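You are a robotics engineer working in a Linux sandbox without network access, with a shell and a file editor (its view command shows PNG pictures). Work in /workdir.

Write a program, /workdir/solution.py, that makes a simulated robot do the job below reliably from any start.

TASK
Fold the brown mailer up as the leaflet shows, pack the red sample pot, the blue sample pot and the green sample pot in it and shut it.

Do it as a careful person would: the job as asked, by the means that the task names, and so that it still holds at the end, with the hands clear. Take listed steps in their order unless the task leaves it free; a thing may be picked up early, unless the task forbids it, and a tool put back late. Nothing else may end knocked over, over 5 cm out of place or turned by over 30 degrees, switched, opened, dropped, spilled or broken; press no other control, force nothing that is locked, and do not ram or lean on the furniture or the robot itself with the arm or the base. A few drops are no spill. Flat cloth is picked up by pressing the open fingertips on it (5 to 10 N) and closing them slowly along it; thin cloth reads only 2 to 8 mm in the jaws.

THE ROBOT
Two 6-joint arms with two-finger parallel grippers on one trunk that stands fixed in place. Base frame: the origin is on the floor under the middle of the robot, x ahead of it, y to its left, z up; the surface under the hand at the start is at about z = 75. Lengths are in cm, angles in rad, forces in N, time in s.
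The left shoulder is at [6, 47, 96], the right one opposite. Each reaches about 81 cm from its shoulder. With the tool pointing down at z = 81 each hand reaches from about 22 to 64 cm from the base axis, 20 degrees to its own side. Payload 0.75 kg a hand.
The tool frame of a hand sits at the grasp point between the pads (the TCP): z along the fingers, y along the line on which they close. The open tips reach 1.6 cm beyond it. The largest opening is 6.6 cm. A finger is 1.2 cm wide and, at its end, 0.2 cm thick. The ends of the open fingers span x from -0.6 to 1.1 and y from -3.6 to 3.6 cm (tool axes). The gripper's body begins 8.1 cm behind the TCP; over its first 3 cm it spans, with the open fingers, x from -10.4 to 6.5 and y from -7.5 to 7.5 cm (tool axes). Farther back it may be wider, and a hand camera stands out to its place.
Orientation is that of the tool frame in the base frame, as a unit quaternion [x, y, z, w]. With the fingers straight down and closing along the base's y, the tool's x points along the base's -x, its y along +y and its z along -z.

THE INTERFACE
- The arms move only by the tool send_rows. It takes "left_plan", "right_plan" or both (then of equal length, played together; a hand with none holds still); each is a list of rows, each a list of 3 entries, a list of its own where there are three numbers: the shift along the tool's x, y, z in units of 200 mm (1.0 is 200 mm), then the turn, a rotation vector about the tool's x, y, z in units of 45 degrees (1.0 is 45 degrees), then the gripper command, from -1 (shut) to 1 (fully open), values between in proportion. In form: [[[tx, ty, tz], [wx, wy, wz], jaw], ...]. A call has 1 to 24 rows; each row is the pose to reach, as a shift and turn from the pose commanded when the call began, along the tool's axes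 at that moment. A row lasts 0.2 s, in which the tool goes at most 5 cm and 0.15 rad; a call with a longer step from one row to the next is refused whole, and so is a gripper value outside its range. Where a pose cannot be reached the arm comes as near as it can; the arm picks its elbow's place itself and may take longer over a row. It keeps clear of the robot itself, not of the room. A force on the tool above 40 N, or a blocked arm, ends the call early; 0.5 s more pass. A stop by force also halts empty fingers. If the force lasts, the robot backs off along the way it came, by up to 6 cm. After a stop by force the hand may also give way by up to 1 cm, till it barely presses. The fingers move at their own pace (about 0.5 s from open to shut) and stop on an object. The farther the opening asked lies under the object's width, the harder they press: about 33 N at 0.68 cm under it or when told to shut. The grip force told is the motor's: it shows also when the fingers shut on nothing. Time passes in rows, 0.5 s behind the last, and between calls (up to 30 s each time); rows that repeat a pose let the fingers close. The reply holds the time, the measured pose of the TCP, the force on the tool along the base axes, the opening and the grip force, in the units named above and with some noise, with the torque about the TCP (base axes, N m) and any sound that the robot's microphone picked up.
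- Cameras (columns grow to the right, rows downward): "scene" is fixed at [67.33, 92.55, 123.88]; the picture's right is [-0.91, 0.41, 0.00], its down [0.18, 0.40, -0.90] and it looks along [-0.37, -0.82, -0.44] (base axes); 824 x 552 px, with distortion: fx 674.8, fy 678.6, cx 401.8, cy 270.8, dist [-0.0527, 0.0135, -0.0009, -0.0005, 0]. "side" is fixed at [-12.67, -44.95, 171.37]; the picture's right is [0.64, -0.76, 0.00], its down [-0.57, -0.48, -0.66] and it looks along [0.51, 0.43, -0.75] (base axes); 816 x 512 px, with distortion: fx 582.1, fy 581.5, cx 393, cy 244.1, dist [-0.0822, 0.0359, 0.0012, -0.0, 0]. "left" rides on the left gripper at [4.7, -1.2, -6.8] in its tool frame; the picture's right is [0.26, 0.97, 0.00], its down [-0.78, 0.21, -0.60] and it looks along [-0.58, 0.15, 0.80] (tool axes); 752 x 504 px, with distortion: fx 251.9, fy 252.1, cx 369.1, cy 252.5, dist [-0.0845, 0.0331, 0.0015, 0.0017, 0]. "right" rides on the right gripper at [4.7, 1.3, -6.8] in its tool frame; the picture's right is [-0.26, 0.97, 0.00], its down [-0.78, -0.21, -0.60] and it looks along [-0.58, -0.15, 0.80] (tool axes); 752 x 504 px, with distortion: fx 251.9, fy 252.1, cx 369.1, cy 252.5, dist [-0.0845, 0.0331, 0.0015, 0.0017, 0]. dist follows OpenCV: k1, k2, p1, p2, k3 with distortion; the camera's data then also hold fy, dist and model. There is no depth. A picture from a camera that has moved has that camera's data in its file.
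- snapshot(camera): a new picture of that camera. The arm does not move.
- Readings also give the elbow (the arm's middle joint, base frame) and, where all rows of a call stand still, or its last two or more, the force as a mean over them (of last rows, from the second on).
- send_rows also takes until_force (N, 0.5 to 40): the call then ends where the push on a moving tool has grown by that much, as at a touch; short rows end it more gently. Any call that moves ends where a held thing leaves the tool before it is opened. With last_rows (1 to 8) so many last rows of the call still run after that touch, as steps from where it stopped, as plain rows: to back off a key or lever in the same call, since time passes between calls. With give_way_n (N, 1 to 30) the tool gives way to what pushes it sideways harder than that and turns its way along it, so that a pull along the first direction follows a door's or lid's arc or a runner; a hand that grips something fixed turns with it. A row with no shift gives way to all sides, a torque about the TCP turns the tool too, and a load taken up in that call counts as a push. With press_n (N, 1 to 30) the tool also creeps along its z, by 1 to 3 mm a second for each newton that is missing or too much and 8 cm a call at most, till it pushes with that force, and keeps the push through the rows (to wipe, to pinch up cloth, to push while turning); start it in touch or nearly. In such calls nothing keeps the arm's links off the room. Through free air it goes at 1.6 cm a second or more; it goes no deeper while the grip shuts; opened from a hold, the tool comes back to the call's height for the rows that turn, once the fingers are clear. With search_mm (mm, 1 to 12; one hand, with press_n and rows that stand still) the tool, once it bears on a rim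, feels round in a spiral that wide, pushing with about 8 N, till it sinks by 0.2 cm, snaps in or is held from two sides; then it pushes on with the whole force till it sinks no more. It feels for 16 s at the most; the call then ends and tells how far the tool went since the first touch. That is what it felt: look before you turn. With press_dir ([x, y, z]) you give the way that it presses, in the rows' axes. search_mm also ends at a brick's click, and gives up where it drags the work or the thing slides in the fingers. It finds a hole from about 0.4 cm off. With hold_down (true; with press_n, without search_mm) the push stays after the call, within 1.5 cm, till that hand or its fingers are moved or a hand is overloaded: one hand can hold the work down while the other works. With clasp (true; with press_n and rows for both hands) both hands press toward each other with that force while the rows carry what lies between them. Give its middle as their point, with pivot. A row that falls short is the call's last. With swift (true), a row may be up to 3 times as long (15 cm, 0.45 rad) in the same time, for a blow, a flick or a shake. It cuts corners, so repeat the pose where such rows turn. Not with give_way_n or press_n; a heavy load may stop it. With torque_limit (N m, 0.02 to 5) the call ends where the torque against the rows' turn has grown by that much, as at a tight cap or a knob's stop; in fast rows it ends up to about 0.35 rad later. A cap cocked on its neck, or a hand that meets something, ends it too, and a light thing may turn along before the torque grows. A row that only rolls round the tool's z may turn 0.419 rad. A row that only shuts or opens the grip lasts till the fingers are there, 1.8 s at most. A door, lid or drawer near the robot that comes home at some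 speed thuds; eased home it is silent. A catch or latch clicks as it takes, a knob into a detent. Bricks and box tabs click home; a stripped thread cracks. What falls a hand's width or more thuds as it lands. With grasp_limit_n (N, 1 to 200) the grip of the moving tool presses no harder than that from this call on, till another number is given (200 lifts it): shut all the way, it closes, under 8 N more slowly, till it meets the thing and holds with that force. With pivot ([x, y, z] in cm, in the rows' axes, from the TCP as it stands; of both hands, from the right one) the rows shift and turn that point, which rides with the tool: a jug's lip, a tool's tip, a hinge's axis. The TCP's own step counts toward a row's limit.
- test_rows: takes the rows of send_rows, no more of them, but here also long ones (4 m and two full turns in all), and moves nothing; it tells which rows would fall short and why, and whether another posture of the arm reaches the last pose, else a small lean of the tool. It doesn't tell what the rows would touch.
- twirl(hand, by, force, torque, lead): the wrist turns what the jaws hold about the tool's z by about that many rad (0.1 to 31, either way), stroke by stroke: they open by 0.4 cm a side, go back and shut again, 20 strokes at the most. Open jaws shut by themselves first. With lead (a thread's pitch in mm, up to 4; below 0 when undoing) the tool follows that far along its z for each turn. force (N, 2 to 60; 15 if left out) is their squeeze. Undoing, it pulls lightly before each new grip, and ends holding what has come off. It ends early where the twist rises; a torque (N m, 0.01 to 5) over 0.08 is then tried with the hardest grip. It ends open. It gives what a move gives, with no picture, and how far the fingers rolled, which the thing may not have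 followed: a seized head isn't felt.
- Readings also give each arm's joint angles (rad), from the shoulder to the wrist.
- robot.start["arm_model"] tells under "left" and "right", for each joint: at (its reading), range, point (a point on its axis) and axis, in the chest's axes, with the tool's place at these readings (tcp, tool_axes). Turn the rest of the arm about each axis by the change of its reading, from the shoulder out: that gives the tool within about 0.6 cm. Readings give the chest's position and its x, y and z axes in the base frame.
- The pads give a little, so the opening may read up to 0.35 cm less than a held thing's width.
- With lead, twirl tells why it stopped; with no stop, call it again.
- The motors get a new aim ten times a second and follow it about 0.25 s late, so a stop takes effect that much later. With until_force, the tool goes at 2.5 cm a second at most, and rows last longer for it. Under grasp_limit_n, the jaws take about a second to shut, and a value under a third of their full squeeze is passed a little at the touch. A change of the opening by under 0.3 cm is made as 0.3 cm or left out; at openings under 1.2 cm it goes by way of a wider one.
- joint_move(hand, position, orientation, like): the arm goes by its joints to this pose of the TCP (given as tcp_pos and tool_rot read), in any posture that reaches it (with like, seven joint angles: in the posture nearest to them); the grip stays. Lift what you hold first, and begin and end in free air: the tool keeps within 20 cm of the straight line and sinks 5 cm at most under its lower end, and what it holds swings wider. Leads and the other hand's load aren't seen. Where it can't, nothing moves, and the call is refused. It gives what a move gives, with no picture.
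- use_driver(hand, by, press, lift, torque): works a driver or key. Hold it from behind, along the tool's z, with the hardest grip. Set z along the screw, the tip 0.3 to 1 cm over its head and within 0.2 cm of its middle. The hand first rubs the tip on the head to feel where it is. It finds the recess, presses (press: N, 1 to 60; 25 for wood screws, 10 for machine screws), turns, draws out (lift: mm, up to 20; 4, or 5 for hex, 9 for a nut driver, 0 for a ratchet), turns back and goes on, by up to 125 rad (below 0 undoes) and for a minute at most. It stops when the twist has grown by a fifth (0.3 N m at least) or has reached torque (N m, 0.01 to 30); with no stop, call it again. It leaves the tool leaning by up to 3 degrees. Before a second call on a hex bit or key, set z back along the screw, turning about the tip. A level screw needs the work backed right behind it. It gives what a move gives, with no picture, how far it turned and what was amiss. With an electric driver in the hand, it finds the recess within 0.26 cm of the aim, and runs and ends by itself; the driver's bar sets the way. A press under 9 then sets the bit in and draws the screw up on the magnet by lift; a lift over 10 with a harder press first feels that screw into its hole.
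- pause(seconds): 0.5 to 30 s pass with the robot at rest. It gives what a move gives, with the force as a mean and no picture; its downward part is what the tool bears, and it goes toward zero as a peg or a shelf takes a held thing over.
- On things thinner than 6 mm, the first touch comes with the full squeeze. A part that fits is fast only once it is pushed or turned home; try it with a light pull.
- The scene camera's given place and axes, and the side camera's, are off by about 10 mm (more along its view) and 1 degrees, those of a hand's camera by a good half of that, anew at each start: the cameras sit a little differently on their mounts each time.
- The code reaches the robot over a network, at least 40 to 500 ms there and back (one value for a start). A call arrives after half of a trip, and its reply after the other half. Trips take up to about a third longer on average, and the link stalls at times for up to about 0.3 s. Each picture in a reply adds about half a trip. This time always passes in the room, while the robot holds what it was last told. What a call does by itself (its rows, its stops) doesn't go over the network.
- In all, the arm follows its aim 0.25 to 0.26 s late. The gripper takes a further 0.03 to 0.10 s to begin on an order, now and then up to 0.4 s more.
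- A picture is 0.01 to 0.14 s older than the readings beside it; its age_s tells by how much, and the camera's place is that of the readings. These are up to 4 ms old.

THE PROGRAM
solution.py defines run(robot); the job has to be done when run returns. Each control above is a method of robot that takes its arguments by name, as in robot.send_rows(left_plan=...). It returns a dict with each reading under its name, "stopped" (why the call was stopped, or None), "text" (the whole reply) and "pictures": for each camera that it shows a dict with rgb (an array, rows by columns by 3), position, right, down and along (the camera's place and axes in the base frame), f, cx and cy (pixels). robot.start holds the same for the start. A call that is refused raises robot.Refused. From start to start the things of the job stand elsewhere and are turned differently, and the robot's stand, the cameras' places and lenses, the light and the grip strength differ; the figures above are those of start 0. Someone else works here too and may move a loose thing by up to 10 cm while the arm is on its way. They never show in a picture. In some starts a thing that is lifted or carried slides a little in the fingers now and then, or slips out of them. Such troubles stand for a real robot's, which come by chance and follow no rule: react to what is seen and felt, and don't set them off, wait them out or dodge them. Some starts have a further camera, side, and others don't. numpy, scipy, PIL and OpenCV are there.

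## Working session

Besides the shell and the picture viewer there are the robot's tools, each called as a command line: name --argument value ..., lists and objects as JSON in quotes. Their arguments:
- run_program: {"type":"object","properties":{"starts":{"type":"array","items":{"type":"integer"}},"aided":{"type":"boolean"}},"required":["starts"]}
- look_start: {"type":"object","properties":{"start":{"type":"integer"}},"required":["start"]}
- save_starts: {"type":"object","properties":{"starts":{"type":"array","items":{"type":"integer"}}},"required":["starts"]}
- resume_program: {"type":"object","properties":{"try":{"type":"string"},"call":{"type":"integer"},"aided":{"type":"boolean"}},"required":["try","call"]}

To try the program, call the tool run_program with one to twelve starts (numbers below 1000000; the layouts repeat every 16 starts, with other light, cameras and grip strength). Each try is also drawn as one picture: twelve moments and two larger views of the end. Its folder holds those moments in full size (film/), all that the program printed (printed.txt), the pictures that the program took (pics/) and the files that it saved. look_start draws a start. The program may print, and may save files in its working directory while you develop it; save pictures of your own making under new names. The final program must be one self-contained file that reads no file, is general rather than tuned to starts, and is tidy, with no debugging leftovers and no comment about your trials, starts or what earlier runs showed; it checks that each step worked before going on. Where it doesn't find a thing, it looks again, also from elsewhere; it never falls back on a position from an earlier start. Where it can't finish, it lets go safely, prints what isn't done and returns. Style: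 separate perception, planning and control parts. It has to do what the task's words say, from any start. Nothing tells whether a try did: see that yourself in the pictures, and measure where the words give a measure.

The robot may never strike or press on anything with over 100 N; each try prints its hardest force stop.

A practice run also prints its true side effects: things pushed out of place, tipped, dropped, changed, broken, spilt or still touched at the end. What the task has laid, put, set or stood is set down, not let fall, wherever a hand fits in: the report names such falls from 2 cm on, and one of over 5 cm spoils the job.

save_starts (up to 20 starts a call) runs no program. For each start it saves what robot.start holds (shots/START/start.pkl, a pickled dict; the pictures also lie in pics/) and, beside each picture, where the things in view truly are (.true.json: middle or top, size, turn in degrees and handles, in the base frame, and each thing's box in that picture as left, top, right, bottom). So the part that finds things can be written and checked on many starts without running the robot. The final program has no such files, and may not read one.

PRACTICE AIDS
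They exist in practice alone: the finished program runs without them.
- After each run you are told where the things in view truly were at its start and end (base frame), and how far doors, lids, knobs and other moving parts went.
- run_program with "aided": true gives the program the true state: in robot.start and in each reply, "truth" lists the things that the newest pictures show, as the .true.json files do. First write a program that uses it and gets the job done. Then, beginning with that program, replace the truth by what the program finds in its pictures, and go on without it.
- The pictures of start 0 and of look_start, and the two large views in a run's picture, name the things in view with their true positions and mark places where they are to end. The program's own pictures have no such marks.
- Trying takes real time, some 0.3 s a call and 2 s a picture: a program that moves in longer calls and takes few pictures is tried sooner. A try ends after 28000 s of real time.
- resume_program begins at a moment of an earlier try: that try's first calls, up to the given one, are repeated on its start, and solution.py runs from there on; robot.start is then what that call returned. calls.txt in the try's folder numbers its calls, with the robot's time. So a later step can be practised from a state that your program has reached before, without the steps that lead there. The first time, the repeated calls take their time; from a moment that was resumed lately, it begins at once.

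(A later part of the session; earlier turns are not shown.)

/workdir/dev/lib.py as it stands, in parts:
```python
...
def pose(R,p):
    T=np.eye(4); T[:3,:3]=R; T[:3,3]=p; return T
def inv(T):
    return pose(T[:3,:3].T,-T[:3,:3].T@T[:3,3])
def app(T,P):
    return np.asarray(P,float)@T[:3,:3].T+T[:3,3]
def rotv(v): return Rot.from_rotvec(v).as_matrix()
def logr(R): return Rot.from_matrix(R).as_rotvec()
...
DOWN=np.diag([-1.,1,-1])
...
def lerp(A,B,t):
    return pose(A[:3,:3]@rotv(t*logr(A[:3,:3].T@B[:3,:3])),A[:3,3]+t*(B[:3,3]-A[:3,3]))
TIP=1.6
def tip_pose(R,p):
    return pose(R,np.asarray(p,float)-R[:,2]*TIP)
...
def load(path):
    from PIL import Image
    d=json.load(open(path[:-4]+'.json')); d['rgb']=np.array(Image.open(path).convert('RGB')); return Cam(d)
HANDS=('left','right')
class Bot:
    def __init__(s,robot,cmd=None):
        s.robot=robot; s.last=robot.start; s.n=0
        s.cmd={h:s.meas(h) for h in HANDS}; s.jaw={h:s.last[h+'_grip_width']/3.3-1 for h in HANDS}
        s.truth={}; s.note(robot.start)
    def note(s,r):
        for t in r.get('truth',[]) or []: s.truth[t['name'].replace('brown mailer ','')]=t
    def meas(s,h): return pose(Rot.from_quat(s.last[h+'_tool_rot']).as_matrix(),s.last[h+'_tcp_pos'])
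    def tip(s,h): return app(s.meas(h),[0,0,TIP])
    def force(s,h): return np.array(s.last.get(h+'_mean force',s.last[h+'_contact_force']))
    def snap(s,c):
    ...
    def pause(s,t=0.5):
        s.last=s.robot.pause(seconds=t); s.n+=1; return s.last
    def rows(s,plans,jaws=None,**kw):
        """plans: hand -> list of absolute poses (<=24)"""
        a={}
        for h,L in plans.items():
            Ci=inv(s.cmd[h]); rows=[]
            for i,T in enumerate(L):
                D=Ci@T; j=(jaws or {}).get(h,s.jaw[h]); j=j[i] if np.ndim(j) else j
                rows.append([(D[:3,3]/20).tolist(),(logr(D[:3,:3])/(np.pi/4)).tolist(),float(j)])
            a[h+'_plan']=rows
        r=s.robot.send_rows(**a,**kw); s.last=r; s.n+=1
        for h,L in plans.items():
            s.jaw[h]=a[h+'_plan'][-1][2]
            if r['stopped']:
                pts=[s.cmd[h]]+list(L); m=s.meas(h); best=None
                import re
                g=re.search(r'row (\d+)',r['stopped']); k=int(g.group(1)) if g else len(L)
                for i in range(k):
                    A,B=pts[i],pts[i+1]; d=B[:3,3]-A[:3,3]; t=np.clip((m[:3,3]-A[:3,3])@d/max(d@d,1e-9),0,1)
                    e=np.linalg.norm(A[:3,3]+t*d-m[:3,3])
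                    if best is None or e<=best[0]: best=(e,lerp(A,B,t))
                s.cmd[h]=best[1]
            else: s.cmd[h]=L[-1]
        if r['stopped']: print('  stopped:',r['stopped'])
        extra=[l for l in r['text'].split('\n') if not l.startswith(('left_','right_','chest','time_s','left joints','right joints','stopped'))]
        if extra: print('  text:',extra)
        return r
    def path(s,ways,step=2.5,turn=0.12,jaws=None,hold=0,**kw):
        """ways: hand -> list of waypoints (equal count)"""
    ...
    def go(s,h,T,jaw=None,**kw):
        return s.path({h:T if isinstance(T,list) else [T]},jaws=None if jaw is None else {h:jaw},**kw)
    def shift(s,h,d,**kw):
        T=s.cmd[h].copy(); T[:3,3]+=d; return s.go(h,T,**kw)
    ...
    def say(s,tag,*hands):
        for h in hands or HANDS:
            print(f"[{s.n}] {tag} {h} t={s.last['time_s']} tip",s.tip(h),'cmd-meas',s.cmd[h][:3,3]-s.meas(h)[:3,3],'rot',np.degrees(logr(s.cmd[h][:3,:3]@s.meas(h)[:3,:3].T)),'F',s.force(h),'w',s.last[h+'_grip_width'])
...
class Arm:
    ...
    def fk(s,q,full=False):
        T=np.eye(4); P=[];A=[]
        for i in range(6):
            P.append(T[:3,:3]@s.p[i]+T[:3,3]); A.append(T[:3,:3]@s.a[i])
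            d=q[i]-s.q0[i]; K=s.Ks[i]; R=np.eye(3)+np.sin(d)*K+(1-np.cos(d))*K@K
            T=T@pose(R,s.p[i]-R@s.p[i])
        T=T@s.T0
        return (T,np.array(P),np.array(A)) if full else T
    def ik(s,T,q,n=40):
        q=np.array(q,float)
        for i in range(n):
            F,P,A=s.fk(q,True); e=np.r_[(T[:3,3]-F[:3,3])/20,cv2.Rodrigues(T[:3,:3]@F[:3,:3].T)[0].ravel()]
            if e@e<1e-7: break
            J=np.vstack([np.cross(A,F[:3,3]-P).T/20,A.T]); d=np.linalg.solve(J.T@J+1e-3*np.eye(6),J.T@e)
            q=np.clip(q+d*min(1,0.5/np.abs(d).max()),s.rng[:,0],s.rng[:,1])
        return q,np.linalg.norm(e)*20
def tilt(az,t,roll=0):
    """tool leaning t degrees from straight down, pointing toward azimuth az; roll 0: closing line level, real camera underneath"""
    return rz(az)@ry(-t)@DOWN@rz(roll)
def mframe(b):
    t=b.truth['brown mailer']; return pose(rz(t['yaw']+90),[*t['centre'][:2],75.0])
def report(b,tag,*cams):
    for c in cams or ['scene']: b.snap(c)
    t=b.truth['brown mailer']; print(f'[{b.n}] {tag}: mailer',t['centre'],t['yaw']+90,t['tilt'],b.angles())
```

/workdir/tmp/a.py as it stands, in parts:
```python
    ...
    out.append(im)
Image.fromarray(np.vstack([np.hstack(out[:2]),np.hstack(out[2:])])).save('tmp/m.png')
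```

run_program --starts '[12]' --aided true

```text
start 12: the program ran to its end; ended at 59 s after 47 calls; force stops 1, the hardest at 40 N; side effects: mailer is still touched; picture: runs/004_start12/film.png
truly, at the start (base frame, cm): brown mailer middle [37.7, 11.9, 75.1], turned -83.0 degrees; red sample pot middle [27.1, -22.8, 77.2], turned -87.0 degrees; brown mailer inside top [38.1, 12.0, 75.3], turned -83.0 degrees; blue sample pot middle [34.6, -22.5, 77.2], turned -87.0 degrees; green sample pot middle [42.1, -22.1, 77.2], turned -87.0 degrees; brown mailer front wall middle [28.8, 10.9, 75.1], turned to 0.0 degrees (shut 90.0, open 0.0); brown mailer right front ear middle [30.2, -0.7, 75.1], turned to -0.0 degrees (shut 90.0, open 0.0); sample board middle [34.6, -22.5, 75.2], turned -87.0 degrees; brown mailer right outer wall middle [39.2, -0.5, 75.1], turned to -0.0 degrees (shut 90.0, open 0.0); brown mailer right wall top middle [39.6, -4.0, 75.1], turned to 0.0 degrees (shut 90.0, open 0.0); brown mailer back wall middle [46.8, 13.0, 75.1], turned to -0.0 degrees (shut 90.0, open 0.0); brown mailer right inner wall middle [40.0, -7.4, 75.1], turned to 0.0 degrees (shut 90.0, open 0.0); brown mailer right back ear middle [48.0, 1.4, 75.1], turned to 0.0 degrees (shut 90.0, open 0.0); brown mailer left front ear middle [27.5, 22.4, 75.1], turned to -0.0 degrees (shut 90.0, open 0.0); brown mailer left outer wall middle [36.3, 24.3, 75.1], turned to -0.0 degrees (shut 90.0, open 0.0); brown mailer left back ear middle [45.3, 24.5, 75.1], turned to 0.0 degrees (shut 90.0, open 0.0)
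truly, at the end (base frame, cm): brown mailer middle [39.1, 11.9, 75.1], turned -84.0 degrees; red sample pot middle [27.1, -22.8, 77.2], turned -87.0 degrees; brown mailer inside top [39.5, 12.0, 75.3], turned -84.0 degrees; blue sample pot middle [34.6, -22.5, 77.2], turned -87.0 degrees; green sample pot middle [42.1, -22.1, 77.2], turned -87.0 degrees; brown mailer right outer wall middle [40.5, -0.5, 75.2], turned to 0.1 degrees (shut 90.0, open 0.0); brown mailer front wall middle [30.1, 10.9, 75.2], turned to 0.2 degrees (shut 90.0, open 0.0); brown mailer left front ear middle [29.0, 22.5, 75.2], turned to 0.0 degrees (shut 90.0, open 0.0); brown mailer back wall middle [48.1, 12.9, 75.1], turned to 0.0 degrees (shut 90.0, open 0.0); brown mailer right wall top middle [40.9, -4.0, 75.2], turned to -0.1 degrees (shut 90.0, open 0.0); brown mailer right back ear middle [49.3, 1.4, 75.2], turned to 0.0 degrees (shut 90.0, open 0.0); brown mailer right front ear middle [31.5, -0.6, 75.2], turned to 0.0 degrees (shut 90.0, open 0.0); brown mailer right inner wall middle [41.2, -7.4, 75.2], turned to -0.1 degrees (shut 90.0, open 0.0); brown mailer left outer wall middle [37.8, 24.4, 75.2], turned to 0.1 degrees (shut 90.0, open 0.0); brown mailer left wall top middle [37.4, 27.8, 75.2], turned to -0.0 degrees (shut 90.0, open 0.0); brown mailer right lid wing middle [58.2, 3.4, 75.2], turned to 0.3 degrees (shut 90.0, open 0.0)
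truly, parts that move: brown mailer front wall turns from 90 (shut) to 0 (open) degrees: 0 at the start, 0 to 0.2 on the way, 0.2 at the end; brown mailer right front ear turns from 90 (shut) to 0 (open) degrees: -0 at the start, -0 to -0 on the way, 0 at the end; brown mailer right outer wall turns from 90 (shut) to 0 (open) degrees: -0 at the start, -0 to 0.2 on the way, 0.1 at the end; brown mailer right wall top turns from 90 (shut) to 0 (open) degrees: 0 at the start, -0.2 to 0 on the way, -0.1 at the end; brown mailer back wall turns from 90 (shut) to 0 (open) degrees: -0 at the start, -0 to -0 on the way, 0 at the end; brown mailer right inner wall turns from 90 (shut) to 0 (open) degrees: 0 at the start, -0.1 to 0 on the way, -0.1 at the end; brown mailer right back ear turns from 90 (shut) to 0 (open) degrees: 0 at the start, 0 to 0 on the way, 0 at the end; brown mailer left front ear turns from 90 (shut) to 0 (open) degrees: -0 at the start, -0 to -0 on the way, 0 at the end
far as the arm can: row 1 (row 1: the arm would meet the robot's body; short by 0.5 cm and 0.0 rad)", 'stops so far: 1, the hardest at 40 N']
[29] down left t=40.3 tip [24.35 14.46 77.5 ] cmd-meas [-0.49  0.57 -8.01] rot [ 4.83  4.34 -3.55] F [-1.1  0.7  1.8] w 0.0
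[31] on table: mailer [39.1, 11.9, 75.1] 6.0 0 {}
  text: ['stops so far: 1, the hardest at 40 N']
[32] in left t=42.4 tip [24.7  14.64 77.41] cmd-meas [-0.34  0.39 -7.92] rot [ 4.73  4.35 -3.68] F [-1.39  2.92  2.09] w 0.0
  text: ['stops so far: 1, the hardest at 40 N']
[33] in left t=43.8 tip [25.13 14.81 77.34] cmd-meas [-0.27  0.23 -7.85] rot [ 4.51  4.23 -3.71] F [-2.11  4.31  2.46] w 0.0
  text: ['stops so far: 1, the hardest at 40 N']
[34] in left t=45.1 tip [25.6  14.89 77.39] cmd-meas [-0.24  0.15 -7.9 ] rot [ 4.38  4.22 -3.62] F [-2.6   4.4   2.49] w 0.0
  text: ['stops so far: 1, the hardest at 40 N']
[35] in left t=46.5 tip [26.15 14.94 77.37] cmd-meas [-0.29  0.1  -7.88] rot [ 4.51  4.23 -3.71] F [-2.21  5.05  2.62] w 0.0
  text: ['stops so far: 1, the hardest at 40 N']
[36] in left t=47.9 tip [26.66 14.94 77.46] cmd-meas [-0.3   0.1  -7.97] rot [ 4.47  4.33 -3.48] F [-2.55  4.72  2.53] w 0.0
  text: ['stops so far: 1, the hardest at 40 N']
[37] in left t=49.2 tip [27.12 14.99 77.5 ] cmd-meas [-0.26  0.05 -8.01] rot [ 4.38  4.22 -3.62] F [-2.59  4.63  2.57] w 0.0
[39] pushed: mailer [39.1, 11.9, 75.1] 6.0 0 {}
  text: ['stops so far: 1, the hardest at 40 N']
[40] up left t=51.3 tip [27.12 15.01 77.48] cmd-meas [-0.16  0.03 -7.5 ] rot [ 4.22  4.07 -3.3 ] F [-1.1   2.54 -0.54] w 0.0
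  text: ['stops so far: 1, the hardest at 40 N']
[41] up left t=52.7 tip [27.05 15.31 77.53] cmd-meas [-0.   -0.25 -7.05] rot [ 3.32  3.82 -3.44] F [-0.48  2.42 -3.  ] w 0.0
  text: ['stops so far: 1, the hardest at 40 N']
[42] up left t=54.0 tip [27.02 15.43 77.73] cmd-meas [ 0.13 -0.35 -6.75] rot [ 2.85  3.7  -3.4 ] F [ 0.35  0.02 -4.77] w 0.0
  text: ['stops so far: 1, the hardest at 40 N']
[43] up left t=55.4 tip [27.02 15.42 78.22] cmd-meas [ 0.23 -0.34 -6.74] rot [ 2.82  3.69 -3.17] F [ 0.1  -0.22 -4.57] w 0.0
  text: ['stops so far: 1, the hardest at 40 N']
[44] up left t=56.7 tip [27.14 15.47 78.71] cmd-meas [ 0.21 -0.39 -6.73] rot [ 2.7   3.68 -3.19] F [-0.29  0.66 -5.09] w 0.0
  text: ['stops so far: 1, the hardest at 40 N']
[45] up left t=58.1 tip [27.23 15.5  79.23] cmd-meas [ 0.22 -0.42 -6.75] rot [ 2.83  3.69 -3.29] F [-0.36  0.4  -4.56] w 0.0
[47] lifted: mailer [39.1, 11.9, 75.1] 6.0 0 {}
```

```bash
cd /workdir; grep -v "stops so far: 1, the hardest at 40 N'\]$" runs/004_start12/printed.txt | head -40 | cut -c1-220; grep -m3 "text" runs/004_start12/printed.txt | cut -c1-400
```

```text
[4] down left t=6.3 tip [37.42 13.94 76.56] cmd-meas [-0.26  0.26 -0.85] rot [ 0.66  0.44 -0.07] F [ 0.66 -0.85  2.15] w 6.6
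[5] down left t=7.7 tip [37.41 13.97 76.13] cmd-meas [-0.25  0.23 -0.82] rot [ 0.66  0.44 -0.07] F [ 0.55 -0.14  2.46] w 6.6
[6] down left t=9.1 tip [37.38 13.98 75.67] cmd-meas [-0.22  0.23 -0.76] rot [ 0.55  0.44 -0.07] F [0.29 0.42 2.07] w 6.6
[7] down left t=10.4 tip [37.42 13.93 75.36] cmd-meas [-0.26  0.27 -0.85] rot [ 0.66  0.44 -0.07] F [0.34 0.05 6.21] w 6.6
[8] down left t=11.8 tip [37.43 13.92 75.36] cmd-meas [-0.27  0.28 -1.25] rot [ 0.65  0.56 -0.18] F [-1.91  2.81 12.89] w 6.6
[9] down left t=13.2 tip [37.47 13.91 75.35] cmd-meas [-0.3   0.29 -1.64] rot [ 0.76  0.68 -0.18] F [-4.43  5.42 20.05] w 6.6
[10] down left t=14.5 tip [37.5  13.87 75.36] cmd-meas [-0.33  0.33 -2.05] rot [ 0.87  0.8  -0.3 ] F [-7.03  8.18 26.33] w 6.6
[11] down left t=15.9 tip [37.56 13.79 75.36] cmd-meas [-0.39  0.4  -2.45] rot [ 0.98  0.92 -0.41] F [-9.91 10.9  31.19] w 6.6
  stopped: stopped in row 3 (left hand): the force on the tool passed its limit at 40 N (the readings are from after the stop); the commanded pose is now the measured one
[12] dragged left t=17.2 tip [38.3  12.97 75.41] cmd-meas [-0.1  -0.08 -2.5 ] rot [ 1.42  1.5  -1.37] F [ 1.3 -1.   3.5] w 6.6
[13] drag: mailer [38.6, 11.0, 75.1] 6.0 0 {}
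[18] down right t=28.0 tip [40.12  6.12 76.2 ] cmd-meas [-0.07  0.28 -0.26] rot [ 0.66 -0.07 -0.32] F [-5.91 -7.27  2.95] w 0.0
[19] down right t=29.3 tip [40.25  6.33 76.02] cmd-meas [-0.19  0.08 -0.88] rot [ 0.16  0.26 -0.22] F [-6.85 -8.4   6.71] w 0.0
[20] down right t=30.7 tip [40.44  6.62 76.01] cmd-meas [-0.37 -0.19 -1.65] rot [-0.52  0.61 -0.19] F [-6.69 -9.09 10.91] w 0.0
[21] down right t=32.0 tip [40.64  6.91 76.  ] cmd-meas [-0.56 -0.46 -2.43] rot [-1.27  1.    0.01] F [-6.72 -9.62 16.01] w 0.0
[26] down left t=37.4 tip [24.34 14.44 77.53] cmd-meas [-0.48  0.58 -6.54] rot [ 4.94  4.35 -3.53] F [-1.1  1.3  2.6] w 0.0
[27] down left t=38.4 tip [24.35 14.44 77.52] cmd-meas [-0.49  0.58 -7.03] rot [ 4.94  4.35 -3.53] F [-0.7 -0.4  3.3] w 0.0
[28] down left t=39.4 tip [24.35 14.45 77.51] cmd-meas [-0.49  0.57 -7.52] rot [ 4.94  4.35 -3.53] F [-0.4  1.1  2.4] w 0.0
[29] down left t=40.3 tip [24.35 14.46 77.5 ] cmd-meas [-0.49  0.57 -8.01] rot [ 4.83  4.34 -3.55] F [-1.1  0.7  1.8] w 0.0
[31] on table: mailer [39.1, 11.9, 75.1] 6.0 0 {}
[32] in left t=42.4 tip [24.7  14.64 77.41] cmd-meas [-0.34  0.39 -7.92] rot [ 4.73  4.35 -3.68] F [-1.39  2.92  2.09] w 0.0
[33] in left t=43.8 tip [25.13 14.81 77.34] cmd-meas [-0.27  0.23 -7.85] rot [ 4.51  4.23 -3.71] F [-2.11  4.31  2.46] w 0.0
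[34] in left t=45.1 tip [25.6  14.89 77.39] cmd-meas [-0.24  0.15 -7.9 ] rot [ 4.38  4.22 -3.62] F [-2.6   4.4   2.49] w 0.0
[35] in left t=46.5 tip [26.15 14.94 77.37] cmd-meas [-0.29  0.1  -7.88] rot [ 4.51  4.23 -3.71] F [-2.21  5.05  2.62] w 0.0
[36] in left t=47.9 tip [26.66 14.94 77.46] cmd-meas [-0.3   0.1  -7.97] rot [ 4.47  4.33 -3.48] F [-2.55  4.72  2.53] w 0.0
[37] in left t=49.2 tip [27.12 14.99 77.5 ] cmd-meas [-0.26  0.05 -8.01] rot [ 4.38  4.22 -3.62] F [-2.59  4.63  2.57] w 0.0
[39] pushed: mailer [39.1, 11.9, 75.1] 6.0 0 {}
[40] up left t=51.3 tip [27.12 15.01 77.48] cmd-meas [-0.16  0.03 -7.5 ] rot [ 4.22  4.07 -3.3 ] F [-1.1   2.54 -0.54] w 0.0
[41] up left t=52.7 tip [27.05 15.31 77.53] cmd-meas [-0.   -0.25 -7.05] rot [ 3.32  3.82 -3.44] F [-0.48  2.42 -3.  ] w 0.0
[42] up left t=54.0 tip [27.02 15.43 77.73] cmd-meas [ 0.13 -0.35 -6.75] rot [ 2.85  3.7  -3.4 ] F [ 0.35  0.02 -4.77] w 0.0
[43] up left t=55.4 tip [27.02 15.42 78.22] cmd-meas [ 0.23 -0.34 -6.74] rot [ 2.82  3.69 -3.17] F [ 0.1  -0.22 -4.57] w 0.0
[44] up left t=56.7 tip [27.14 15.47 78.71] cmd-meas [ 0.21 -0.39 -6.73] rot [ 2.7   3.68 -3.19] F [-0.29  0.66 -5.09] w 0.0
[45] up left t=58.1 tip [27.23 15.5  79.23] cmd-meas [ 0.22 -0.42 -6.75] rot [ 2.83  3.69 -3.29] F [-0.36  0.4  -4.56] w 0.0
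[47] lifted: mailer [39.1, 11.9, 75.1] 6.0 0 {}
  text: ['stops so far: 1, the hardest at 40 N']
  text: ['stops so far: 1, the hardest at 40 N']
  text: ['stops so far: 1, the hardest at 40 N']
```

```bash
cd /workdir; python3 - <<'E'
s=open('dev/lib.py').read()
s=s.replace("s.truth={}; s.note(robot.start)","s.truth={}; s.note(robot.start); s.log=[]")
s=s.replace("            if r['stopped']:\n                pts","            if 'now the measured one' in r['text']: s.cmd[h]=s.meas(h)\n            elif r['stopped']:\n                pts")
s=s.replace("'right joints','stopped'))","'right joints','stopped','stops so far'))")
s=s.replace("        if extra: print('  text:',extra)\n","        if extra: print('  text:',extra)\n        s.log.append(({h:s.cmd[h].copy() for h in HANDS},{k:v for k,v in r.items() if k not in('truth','pictures')}))\n")
s+='''
import sys,pickle
def quiet():
    sys.stdout=open('log.txt','w',buffering=1)
'''
open('dev/lib.py','w').write(s)
E
cat > solution.py <<'E'
import sys; sys.path.insert(0,'/workdir/dev')
from lib import *
def run(robot):
    quiet(); b=Bot(robot); M=mframe(b); g=np.random.default_rng(0)
    P=lambda *p: app(M,p)
    for i in range(14):
        W={h:[tip_pose(tilt(g.uniform(-40,40)-30*s,g.uniform(0,35),g.uniform(-40,40)),[g.uniform(32,46),s*g.uniform(14,26),g.uniform(84,92)])] for h,s in (('left',1),('right',-1))}
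        b.path(W,jaws={'left':-1,'right':-1},hold=4,step=4)
        for k in range(2):
            b.path({h:[b.cmd[h]@pose(rotv(g.normal(0,0.02,3)),g.normal(0,0.5,3))] for h in HANDS},hold=4)
    b.go('right',tip_pose(DOWN,[35,-25,90]))
    R=M[:3,:3]@DOWN
    b.go('left',[tip_pose(R,P(0,2,8)),tip_pose(R,P(0,2,0.3))],hold=1)
    for i in range(4):
        b.shift('left',[0,0,-0.5],hold=4); b.say('down','left')
    C=b.cmd['left']
    for k in range(10):
        b.go('left',C@pose(rotv(g.normal(0,0.02,3)),g.normal(0,0.3,3)),hold=4); b.say('wiggle','left')
    pickle.dump((robot.start['arm_model'],robot.start['chest position'],b.log),open('log.pkl','wb'))
E
```

```text
(no output)
```

run_program --starts '[12,5]' --aided true

```text
start 12: the program ran to its end; ended at 124 s after 58 calls; force stops 0; side effects: mailer is still touched; picture: runs/005_start12/film.png
truly, at the start (base frame, cm): brown mailer middle [37.7, 11.9, 75.1], turned -83.0 degrees; red sample pot middle [27.1, -22.8, 77.2], turned -87.0 degrees; brown mailer inside top [38.1, 12.0, 75.3], turned -83.0 degrees; blue sample pot middle [34.6, -22.5, 77.2], turned -87.0 degrees; green sample pot middle [42.1, -22.1, 77.2], turned -87.0 degrees; brown mailer front wall middle [28.8, 10.9, 75.1], turned to 0.0 degrees (shut 90.0, open 0.0); brown mailer right front ear middle [30.2, -0.7, 75.1], turned to -0.0 degrees (shut 90.0, open 0.0); sample board middle [34.6, -22.5, 75.2], turned -87.0 degrees; brown mailer right outer wall middle [39.2, -0.5, 75.1], turned to -0.0 degrees (shut 90.0, open 0.0); brown mailer right wall top middle [39.6, -4.0, 75.1], turned to 0.0 degrees (shut 90.0, open 0.0); brown mailer back wall middle [46.8, 13.0, 75.1], turned to -0.0 degrees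 (shut 90.0, open 0.0); brown mailer right inner wall middle [40.0, -7.4, 75.1], turned to 0.0 degrees (shut 90.0, open 0.0); brown mailer right back ear middle [48.0, 1.4, 75.1], turned to 0.0 degrees (shut 90.0, open 0.0); brown mailer left front ear middle [27.5, 22.4, 75.1], turned to -0.0 degrees (shut 90.0, open 0.0); brown mailer left outer wall middle [36.3, 24.3, 75.1], turned to -0.0 degrees (shut 90.0, open 0.0); brown mailer left back ear middle [45.3, 24.5, 75.1], turned to 0.0 degrees (shut 90.0, open 0.0)
truly, at the end (base frame, cm): brown mailer middle [38.3, 11.3, 75.1], turned -83.0 degrees; red sample pot middle [27.1, -22.8, 77.2], turned -87.0 degrees; brown mailer inside top [38.7, 11.3, 75.3], turned -83.0 degrees; blue sample pot middle [34.6, -22.5, 77.2], turned -87.0 degrees; green sample pot middle [42.1, -22.1, 77.2], turned -87.0 degrees; brown mailer front wall middle [29.3, 10.2, 75.2], turned to 0.1 degrees (shut 90.0, open 0.0); brown mailer back wall middle [47.3, 12.4, 75.2], turned to 0.0 degrees (shut 90.0, open 0.0); brown mailer left outer wall middle [36.8, 23.7, 75.2], turned to 0.0 degrees (shut 90.0, open 0.0); brown mailer left front ear middle [28.0, 21.8, 75.2], turned to 0.0 degrees (shut 90.0, open 0.0); brown mailer left back ear middle [45.7, 23.9, 75.2], turned to 0.0 degrees (shut 90.0, open 0.0); brown mailer right outer wall middle [39.7, -1.1, 75.2], turned to 0.1 degrees (shut 90.0, open 0.0); brown mailer left wall top middle [36.4, 27.2, 75.2], turned to -0.0 degrees (shut 90.0, open 0.0); brown mailer right front ear middle [30.8, -1.3, 75.2], turned to 0.0 degrees (shut 90.0, open 0.0); brown mailer right back ear middle [48.5, 0.8, 75.2], turned to 0.2 degrees (shut 90.0, open 0.0); sample board middle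 [34.6, -22.5, 75.2], turned -87.0 degrees; brown mailer right wall top middle [40.2, -4.6, 75.2], turned to -0.0 degrees (shut 90.0, open 0.0)
truly, parts that move: brown mailer front wall turns from 90 (shut) to 0 (open) degrees: 0 at the start, 0 to 0.1 on the way, 0.1 at the end; brown mailer right front ear turns from 90 (shut) to 0 (open) degrees: -0 at the start, -0 to -0 on the way, 0 at the end; brown mailer right outer wall turns from 90 (shut) to 0 (open) degrees: -0 at the start, -0 to 0.1 on the way, 0.1 at the end; brown mailer right wall top turns from 90 (shut) to 0 (open) degrees: 0 at the start, 0 to 0 on the way, -0 at the end; brown mailer back wall turns from 90 (shut) to 0 (open) degrees: -0 at the start, -0 to -0 on the way, 0 at the end; brown mailer right inner wall turns from 90 (shut) to 0 (open) degrees: 0 at the start, 0 to 0 on the way, 0 at the end; brown mailer right back ear turns from 90 (shut) to 0 (open) degrees: 0 at the start, 0 to 0.2 on the way, 0.2 at the end; brown mailer left front ear turns from 90 (shut) to 0 (open) degrees: -0 at the start, -0 to -0 on the way, 0 at the end

start 5: the program ran to its end; ended at 127 s after 58 calls; force stops 1, the hardest at 40 N; side effects: mailer is still touched; picture: runs/005_start5/film.png
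truly, at the start (base frame, cm): brown mailer middle [30.9, 19.9, 75.1], turned -92.0 degrees; red sample pot middle [28.1, -14.1, 77.2], turned -91.0 degrees; brown mailer inside top [31.3, 19.9, 75.3], turned -92.0 degrees; blue sample pot middle [35.6, -14.1, 77.2], turned -91.0 degrees; green sample pot middle [43.1, -14.2, 77.2], turned -91.0 degrees; brown mailer back wall middle [39.9, 19.6, 75.1], turned to -0.0 degrees (shut 90.0, open 0.0); brown mailer left back ear middle [40.2, 31.2, 75.1], turned to 0.0 degrees (shut 90.0, open 0.0); brown mailer left outer wall middle [31.3, 32.4, 75.1], turned to -0.0 degrees (shut 90.0, open 0.0); brown mailer front wall middle [21.9, 20.2, 75.1], turned to -0.0 degrees (shut 90.0, open 0.0); brown mailer left wall top middle [31.4, 35.9, 75.1], turned to 0.0 degrees (shut 90.0, open 0.0); brown mailer lid middle [48.8, 19.3, 75.1], turned to -0.0 degrees (shut 90.0, open 0.0); brown mailer left front ear middle [22.4, 31.8, 75.1], turned to -0.0 degrees (shut 90.0, open 0.0); brown mailer right back ear middle [39.4, 8.0, 75.1], turned to 0.0 degrees (shut 90.0, open 0.0); brown mailer left lid wing middle [49.3, 29.8, 75.1], turned to 0.0 degrees (shut 90.0, open 0.0); brown mailer right outer wall middle [30.4, 7.4, 75.1], turned to -0.0 degrees (shut 90.0, open 0.0); brown mailer right inner wall middle [30.2, 0.5, 75.1], turned to 0.0 degrees (shut 90.0, open 0.0)
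truly, at the end (base frame, cm): brown mailer middle [30.9, 19.5, 75.1], turned -92.0 degrees; red sample pot middle [28.1, -14.1, 77.2], turned -91.0 degrees; brown mailer inside top [31.3, 19.5, 75.3], turned -92.0 degrees; blue sample pot middle [35.6, -14.1, 77.2], turned -91.0 degrees; green sample pot middle [43.1, -14.2, 77.2], turned -91.0 degrees; brown mailer back wall middle [40.0, 19.2, 75.1], turned to -0.0 degrees (shut 90.0, open 0.0); brown mailer front wall middle [21.9, 19.8, 75.2], turned to 0.0 degrees (shut 90.0, open 0.0); brown mailer left outer wall middle [31.4, 32.0, 75.2], turned to 0.0 degrees (shut 90.0, open 0.0); brown mailer left back ear middle [40.3, 30.8, 75.2], turned to 0.0 degrees (shut 90.0, open 0.0); brown mailer left front ear middle [22.4, 31.4, 75.2], turned to 0.0 degrees (shut 90.0, open 0.0); brown mailer left wall top middle [31.5, 35.5, 75.2], turned to -0.0 degrees (shut 90.0, open 0.0); brown mailer right outer wall middle [30.5, 7.0, 75.1], turned to 0.0 degrees (shut 90.0, open 0.0); brown mailer right back ear middle [39.5, 7.6, 75.2], turned to 0.0 degrees (shut 90.0, open 0.0); brown mailer right front ear middle [21.6, 8.2, 75.2], turned to 0.0 degrees (shut 90.0, open 0.0); brown mailer left inner wall middle [31.6, 38.9, 75.2], turned to -0.0 degrees (shut 90.0, open 0.0); brown mailer lid middle [48.9, 18.9, 75.2], turned to 0.0 degrees (shut 90.0, open 0.0)
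truly, parts that move: brown mailer back wall turns from 90 (shut) to 0 (open) degrees: -0 at the start, -0 to -0 on the way, -0 at the end; brown mailer left back ear turns from 90 (shut) to 0 (open) degrees: 0 at the start, 0 to 0 on the way, 0 at the end; brown mailer left outer wall turns from 90 (shut) to 0 (open) degrees: -0 at the start, -0 to -0 on the way, 0 at the end; brown mailer front wall turns from 90 (shut) to 0 (open) degrees: -0 at the start, -0 to -0 on the way, 0 at the end; brown mailer left wall top turns from 90 (shut) to 0 (open) degrees: 0 at the start, 0 to 0 on the way, -0 at the end; brown mailer lid turns from 90 (shut) to 0 (open) degrees: -0 at the start, -0 to -0 on the way, 0 at the end; brown mailer left front ear turns from 90 (shut) to 0 (open) degrees: -0 at the start, -0 to -0 on the way, 0 at the end; brown mailer right back ear turns from 90 (shut) to 0 (open) degrees: 0 at the start, 0 to 0 on the way, 0 at the end
```

```bash
cd /workdir; stat -c '%n %y' runs/005*/solution.py runs/005*/log.pkl runs/005*/film.png; cat > tmp/sysid.py <<'E'
import sys; sys.path.insert(0,'dev')
from lib import *
import matplotlib; matplotlib.use('Agg')
import matplotlib.pyplot as plt
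fig,ax=plt.subplots(4,6,figsize=(18,10))
row=0
for run in ['005_start12','005_start5']:
  am,ch,log=pickle.load(open(f'runs/{run}/log.pkl','rb'))
  for h in HANDS:
    A=Arm({'arm_model':am,'chest position':ch},h); D=[];Tau=[];E=[]
    for cmd,r in log:
        if h+'_mean force' not in r or r['stopped']: continue
        q=np.array(r[h+'_joint angles'])[A.J]; m=pose(Rot.from_quat(r[h+'_tool_rot']).as_matrix(),r[h+'_tcp_pos'])
        F,P,Ax=A.fk(q,True); E.append(F[:3,3]-m[:3,3]); qm,_=A.ik(m,q); qc,_=A.ik(cmd[h],q)
        J=np.vstack([np.cross(Ax,F[:3,3]-P).T/100,Ax.T]); Tau.append(J.T@np.r_[r[h+'_mean force'],r[h+'_moment']]); D.append(qc-qm)
    D=np.array(D);Tau=np.array(Tau); print(run,h,len(D),'fk err',np.mean(E,0),np.std(E,0))
    for j in range(6):
        k=np.polyfit(D[:,j],Tau[:,j],1); ax[row,j].plot(D[:,j],Tau[:,j],'.'); ax[row,j].set_title(f'{h} j{j} k={k[0]:.1f} b={k[1]:.2f}'); ax[row,j].grid()
    row+=1
plt.tight_layout(); plt.savefig('tmp/m.png',dpi=80)
E
python3 tmp/sysid.py
```

```text
runs/005_start12/solution.py 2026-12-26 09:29:10.362374256 +0000
runs/005_start5/solution.py 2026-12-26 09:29:10.864254495 +0000
runs/005_start12/log.pkl 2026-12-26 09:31:39.273688525 +0000
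runs/005_start5/log.pkl 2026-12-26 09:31:43.145760205 +0000
runs/005_start12/film.png 1970-01-01 00:00:00.000000000 +0000
runs/005_start5/film.png 1970-01-01 00:00:00.000000000 +0000Traceback (most recent call last):
  File "/workdir/tmp/sysid.py", line 3, in <module>
    import matplotlib; matplotlib.use('Agg')
    ^^^^^^^^^^^^^^^^^
ModuleNotFoundError: No module named 'matplotlib'
```

```bash
cd /workdir; cat > dev/plot.py <<'E'
import numpy as np, cv2
def panel(series,title='',w=300,h=220,line=False):
    im=np.full((h,w,3),255,'uint8'); X=np.concatenate([s[0] for s in series]); Y=np.concatenate([s[1] for s in series])
    x0,x1,y0,y1=X.min(),X.max()+1e-9,Y.min(),Y.max()+1e-9
    f=lambda x,y:(int(10+(x-x0)/(x1-x0)*(w-20)),int(h-20-(y-y0)/(y1-y0)*(h-45)))
    cv2.line(im,f(x0,0),f(x1,0),(200,200,200)); cv2.line(im,f(0,y0),f(0,y1),(200,200,200))
    for s,c in zip(series,[(200,0,0),(0,140,0),(0,0,220),(0,150,200),(150,0,150),(0,0,0)]*3):
        P=[f(x,y) for x,y in zip(*s)]
        for p in P: cv2.circle(im,p,2,c,-1)
        if line: cv2.polylines(im,[np.array(P)],False,c)
    cv2.putText(im,title,(3,12),0,0.4,(0,0,0)); cv2.putText(im,f'x {x0:.3g}..{x1:.3g} y {y0:.3g}..{y1:.3g}',(3,h-4),0,0.4,(0,0,0)); cv2.rectangle(im,(0,0),(w-1,h-1),(0,0,0))
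    return im
def grid(ims,cols,path='/workdir/tmp/m.png'):
    ims=list(ims)+[ims[0]*0]*(-len(ims)%cols); cv2.imwrite(path,np.vstack([np.hstack(ims[i:i+cols]) for i in range(0,len(ims),cols)]))
E
python3 - <<'E'
s=open('tmp/sysid.py').read()
s=s.replace("import matplotlib; matplotlib.use('Agg')\nimport matplotlib.pyplot as plt\nfig,ax=plt.subplots(4,6,figsize=(18,10))","from plot import *\nims=[]")
s=s.replace("ax[row,j].plot(D[:,j],Tau[:,j],'.'); ax[row,j].set_title(f'{h} j{j} k={k[0]:.1f} b={k[1]:.2f}'); ax[row,j].grid()","ims.append(panel([(D[:42,j],Tau[:42,j]),(D[42:,j],Tau[42:,j])],f'{h} j{j} k={k[0]:.1f} b={k[1]:.2f}',260,200))")
s=s.replace("plt.tight_layout(); plt.savefig('tmp/m.png',dpi=80)","grid(ims,6)")
open('tmp/sysid.py','w').write(s)
E
python3 tmp/sysid.py
```

```text
005_start12 left 56 fk err [-0.01  0.    0.  ] [0.03 0.02 0.03]
005_start12 right 56 fk err [-0.01 -0.   -0.  ] [0.03 0.03 0.03]
005_start5 left 55 fk err [0.01 0.02 0.  ] [0.03 0.02 0.03]
005_start5 right 55 fk err [0.   0.02 0.01] [0.02 0.03 0.03]
```

View /workdir/tmp/m.png

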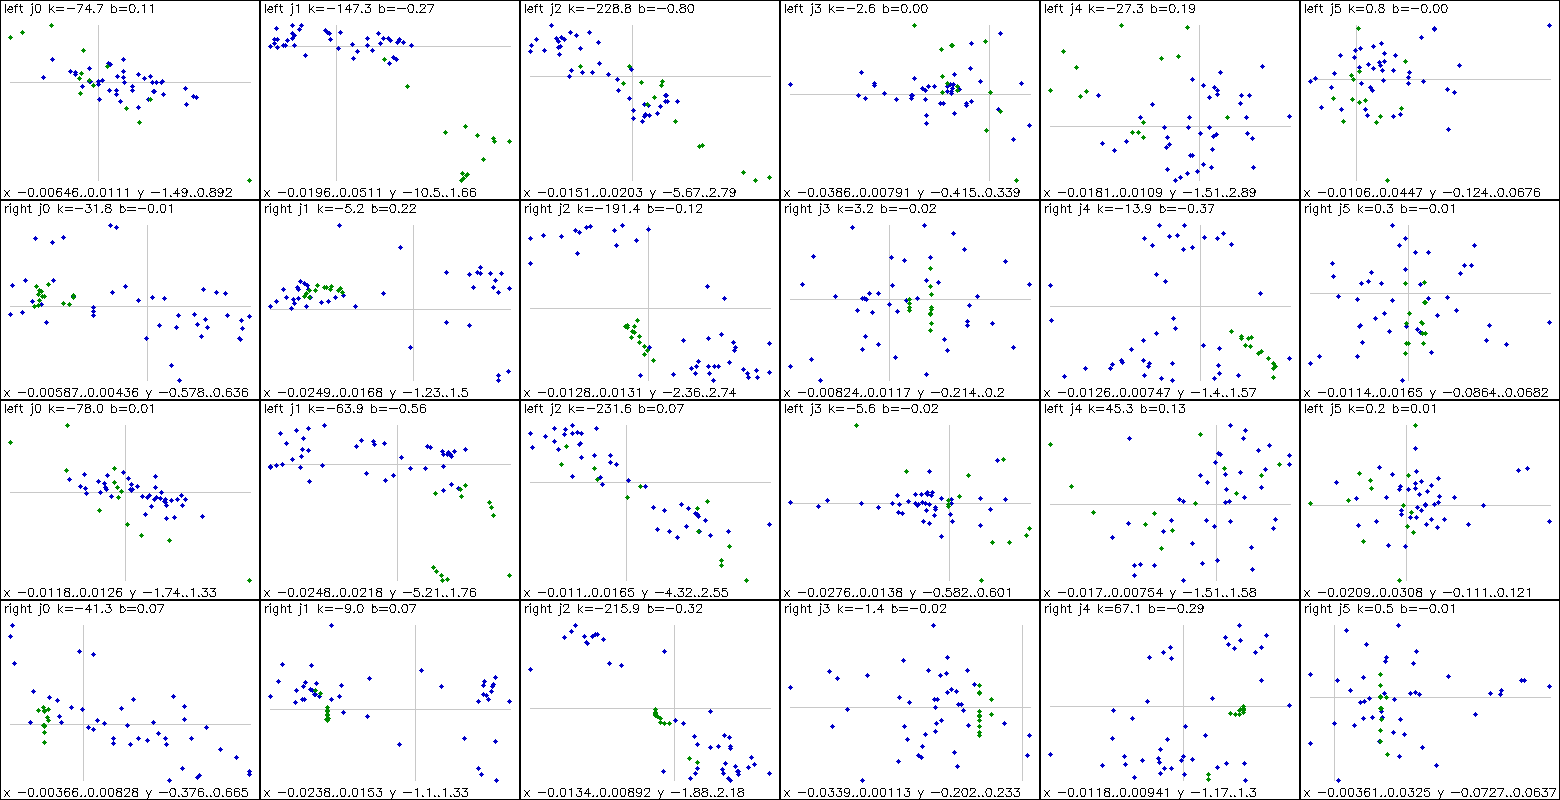

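```bash
cd /workdir; cat > tmp/sysid2.py <<'E'
import sys; sys.path.insert(0,'dev')
from lib import *
from plot import *
from scipy.optimize import least_squares
ims=[]
for run in ['005_start12','005_start5']:
  am,ch,log=pickle.load(open(f'runs/{run}/log.pkl','rb'))
  for h in HANDS:
    A=Arm({'arm_model':am,'chest position':ch},h); QC=[];QM=[];G=[];prev=A.T0;q=A.q0;paths=[]
    for cmd,r in log[:42]:
        m=pose(Rot.from_quat(r[h+'_tool_rot']).as_matrix(),r[h+'_tcp_pos'])
        p=[]
        for t in np.linspace(0.2,1,5):
            q,_=A.ik(lerp(prev,cmd[h],t),q); p.append(q)
        prev=cmd[h]; paths.append(p); QC.append(q); QM.append(A.ik(m,q)[0])
        F,P,Ax=A.fk(q,True); com=app(F,[-1.5,0,-12]); G.append([np.cross(com-P[j],[0,0,-1])@Ax[j]/100 for j in range(6)])
    QC,QM,G,paths=map(np.array,(QC,QM,G,paths)); out=[]
    for j in range(6):
        def sim(x):
            w,g0,g1=x; y=A.q0[j]; o=[]
            for p in paths[:,:,j]:
                for c in p: y=np.clip(y,c-abs(w),c+abs(w))
                o.append(y)
            return np.array(o)+g0+g1*G[:,j]
        f=least_squares(lambda x:np.r_[sim(x)-QM[:,j],x[2]*0.003],[0.008,0,0]); out.append([*f.x,np.std(f.fun),np.std(QC[:,j]-QM[:,j])])
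        ims.append(panel([(QC[:,j]-sim(f.x),QC[:,j]-QM[:,j])],f'{h} j{j}',260,180))
    print(run,h,'rows: w g0 g1 resid raw (mrad)'); print((np.array(out).T*1000).round(1))
grid(ims,6)
E
python3 tmp/sysid2.py
```

```text
005_start12 left rows: w g0 g1 resid raw (mrad)
[[   1.5   16.1    6.4    2.3    2.9    2.9]
 [  -1.7  -13.   -14.8   11.3   -1.1   -6.8]
 [   0.    31.8   65.3 -333.4   65.5  112.7]
 [   2.1    2.2    2.1    7.4    3.9    9.6]
 [   2.7   13.6    6.5    9.1    5.1   10.3]]
005_start12 right rows: w g0 g1 resid raw (mrad)
[[   2.7   17.8    6.9    3.1    2.2    2.1]
 [   0.4  -16.7    3.9   -0.8    0.4    0.4]
 [   0.    49.7  -15.9  -66.3   87.  -495. ]
 [   1.9    2.1    3.6    3.9    3.5    5.8]
 [   3.2   15.2    7.5    4.9    4.3    6.2]]
005_start5 left rows: w g0 g1 resid raw (mrad)
[[    3.     14.9     6.9     1.4     4.      1.9]
 [   -0.8    -8.8     2.3     5.      3.     -2.9]
 [    0.     35.5    -9.    -94.8   -68.8 -1676.1]
 [    1.7     2.      2.4     7.1     2.8     7.9]
 [    3.3    13.      6.9     7.5     4.7     9. ]]
005_start5 right rows: w g0 g1 resid raw (mrad)
[[    2.8    16.2     5.9     3.3     2.9     2.9]
 [   -2.2   -13.7    -6.3    14.5    -2.1    -9.5]
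 [    0.     41.3    27.7  -182.4    82.  -1495.5]
 [    1.7     1.8     2.3     6.2     3.5     7.8]
 [    3.3    13.7     6.1     7.3     4.6     8.7]]
```

```bash
cd /workdir
cat > dev/ctl.py <<'E'
from lib import *
import re
KQ=np.array([43,265,227,10,37,10.4]); PLAY=np.array([2.5,16,6.5,2.5,3,2.5])*1e-3
class Hand:
    def __init__(s,start,h):
        s.h=h; s.arm=Arm(start,h); m=pose(Rot.from_quat(start[h+'_tool_rot']).as_matrix(),start[h+'_tcp_pos'])
        s.q=s.arm.ik(m,np.array(start[h+'_joint angles'])[Arm.J])[0]; s.aim=m; s.cmd=m; s.dir=np.zeros(6); s.bias=np.zeros(6); s.push=np.zeros(3); s.jaw=start[h+'_grip_width']/3.3-1
    def step(s,T,push):
        q,e=s.arm.ik(T,s.q)
        if e>0.1: print('  IK short',s.h,round(e,2),q)
        F,P,A=s.arm.fk(q,True); tau=np.cross(A,app(F,[0,0,TIP])-P)@push/100
        s.dir=np.clip(s.dir+(q-s.q+(tau-np.cross(A,app(F,[0,0,TIP])-P)@s.push/100)/KQ)/0.002,-1,1); s.q=q; s.aim=T; s.push=np.array(push,float)
        return s.arm.fk(q+PLAY*s.dir+s.bias+tau/KQ)
class Bot2(Bot):
    def __init__(s,robot):
        Bot.__init__(s,robot); s.H={h:Hand(robot.start,h) for h in HANDS}
    def aim(s,h): return s.H[h].aim
    def move(s,ways,step=2.0,turn=0.1,jaws=None,push=None,hold=1,**kw):
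        n=len(next(iter(ways.values()))); cur={h:s.H[h].aim for h in ways}; out={h:[] for h in ways}
        for i in range(n):
            k=max(1,*[int(np.ceil(max(np.linalg.norm(ways[h][i][:3,3]-cur[h][:3,3])/step,np.linalg.norm(logr(cur[h][:3,:3].T@ways[h][i][:3,:3]))/turn))) for h in ways])
            for h in ways:
                out[h]+=[lerp(cur[h],ways[h][i],(j+1)/k) for j in range(k)]; cur[h]=ways[h][i]
        for h in ways:
            H=s.H[h]; p0=H.push; p1=np.array((push or {}).get(h,p0),float); N=len(out[h])
            out[h]=[H.step(T,p0+(p1-p0)*(i+1)/N) for i,T in enumerate(out[h])]; out[h]+=[out[h][-1]]*hold
        N=len(next(iter(out.values())))
        for i in range(0,N,24):
            r=s.rows({h:out[h][i:i+24] for h in ways},jaws,**kw)
            if r['stopped'] or 'out of reach' in r['text']:
                for h in ways: s.resync(h)
                break
        return r
    def resync(s,h):
        H=s.H[h]; H.aim=s.meas(h); H.q=H.arm.ik(H.aim,np.array(s.last[h+'_joint angles'])[Arm.J])[0]; H.push=np.zeros(3)
        if 'out of reach' in s.last['text']: s.cmd[h]=s.meas(h)
    def to(s,h,T,jaw=None,push=None,**kw):
        return s.move({h:T if isinstance(T,list) else [T]},jaws=None if jaw is None else {h:jaw},push=None if push is None else {h:push},**kw)
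    def by(s,h,d,**kw):
        T=s.aim(h).copy(); T[:3,3]+=d; return s.to(h,T,**kw)
    def trim(s,h):
        H=s.H[h]; e=H.q-H.arm.ik(s.meas(h),H.q)[0]; H.bias=H.bias+e
    def say(s,tag,*hands):
        for h in hands or HANDS:
            print(f"[{s.n}] {tag} {h[0]} t={s.last['time_s']} tip",s.tip(h),'aim-meas',app(s.aim(h),[0,0,TIP])-s.tip(h),'F',s.force(h).round(1),'w',s.last[h+'_grip_width'])
    def touch(s,h,floor,push=5,rate=0.3):
        """lower until the tip stops; then press"""
        s.trim(h); T=s.aim(h).copy(); T[2,3]+=floor-0.5-app(T,[0,0,TIP])[2]; s.to(h,T,step=rate)
        for i in range(4):
            gap=s.tip(h)[2]-app(s.aim(h),[0,0,TIP])[2]
            if gap>0.25: break
            s.by(h,[0,0,-0.4])
        H=s.H[h]; H.aim=H.aim.copy(); H.aim[2,3]+=gap; H.q=H.arm.ik(H.aim,H.q)[0]; s.to(h,H.aim,push=[0,0,-push],hold=2); return s.tip(h)[2]
    def save(s,name='state.pkl'):
        pickle.dump((s.n,s.cmd,s.jaw,s.H,s.truth),open(name,'wb'))
    def restore(s,path):
        s.n,s.cmd,s.jaw,s.H,s.truth=pickle.load(open(path,'rb'))
def resumed(robot,path):
    b=Bot2.__new__(Bot2); b.robot=robot; b.last=robot.start; b.log=[]; b.restore(path); return b
E
cat > solution.py <<'E'
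import sys; sys.path.insert(0,'/workdir/dev')
from ctl import *
def run(robot):
    quiet(); b=Bot2(robot); M=mframe(b)
    P=lambda *p: app(M,p)
    R=M[:3,:3]@DOWN
    b.to('left',[tip_pose(R,P(0,2,8)),tip_pose(R,P(0,2,1.5))],jaw=1); b.say('above','left')
    b.touch('left',75.3,6); b.say('touch','left')
    M2=pose(np.eye(3),[44,7,75]); 
    b.to('left',M2@inv(M)@b.aim('left'),step=0.6,turn=0.04,hold=2); b.say('dragged','left'); report(b,'drag')
    b.by('left',[0,0,8],push=[0,0,0]); report(b,'drag'); M=mframe(b)
    RL=M[:3,:3]@tilt(0,20,0); RR=M[:3,:3]@tilt(70,35,0)
    b.to('left',tip_pose(RL,P(-13.5,5,6)),jaw=-1)
    b.to('right',[tip_pose(RR,P(0,-5,8)),tip_pose(RR,P(0,-5,2))],jaw=-1); b.say('above','right')
    b.touch('right',75.3,8); b.say('touch','right')
    b.to('left',tip_pose(RL,P(-13.5,5,1.5))); b.say('above','left')
    b.touch('left',75,1.5); b.say('touch','left')
    report(b,'on table','scene','left')
    b.pause(); b.save()
    for i in range(6):
        b.by('left',[0.4,0,0],hold=2); b.say('in','left')
    report(b,'pushed','scene','left')
    for i in range(6):
        b.by('left',[0.1,0,0.4],hold=2,push=[0,0,0]); b.say('up','left')
    report(b,'lifted','scene','left')
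E
```

```text
(no output)
```

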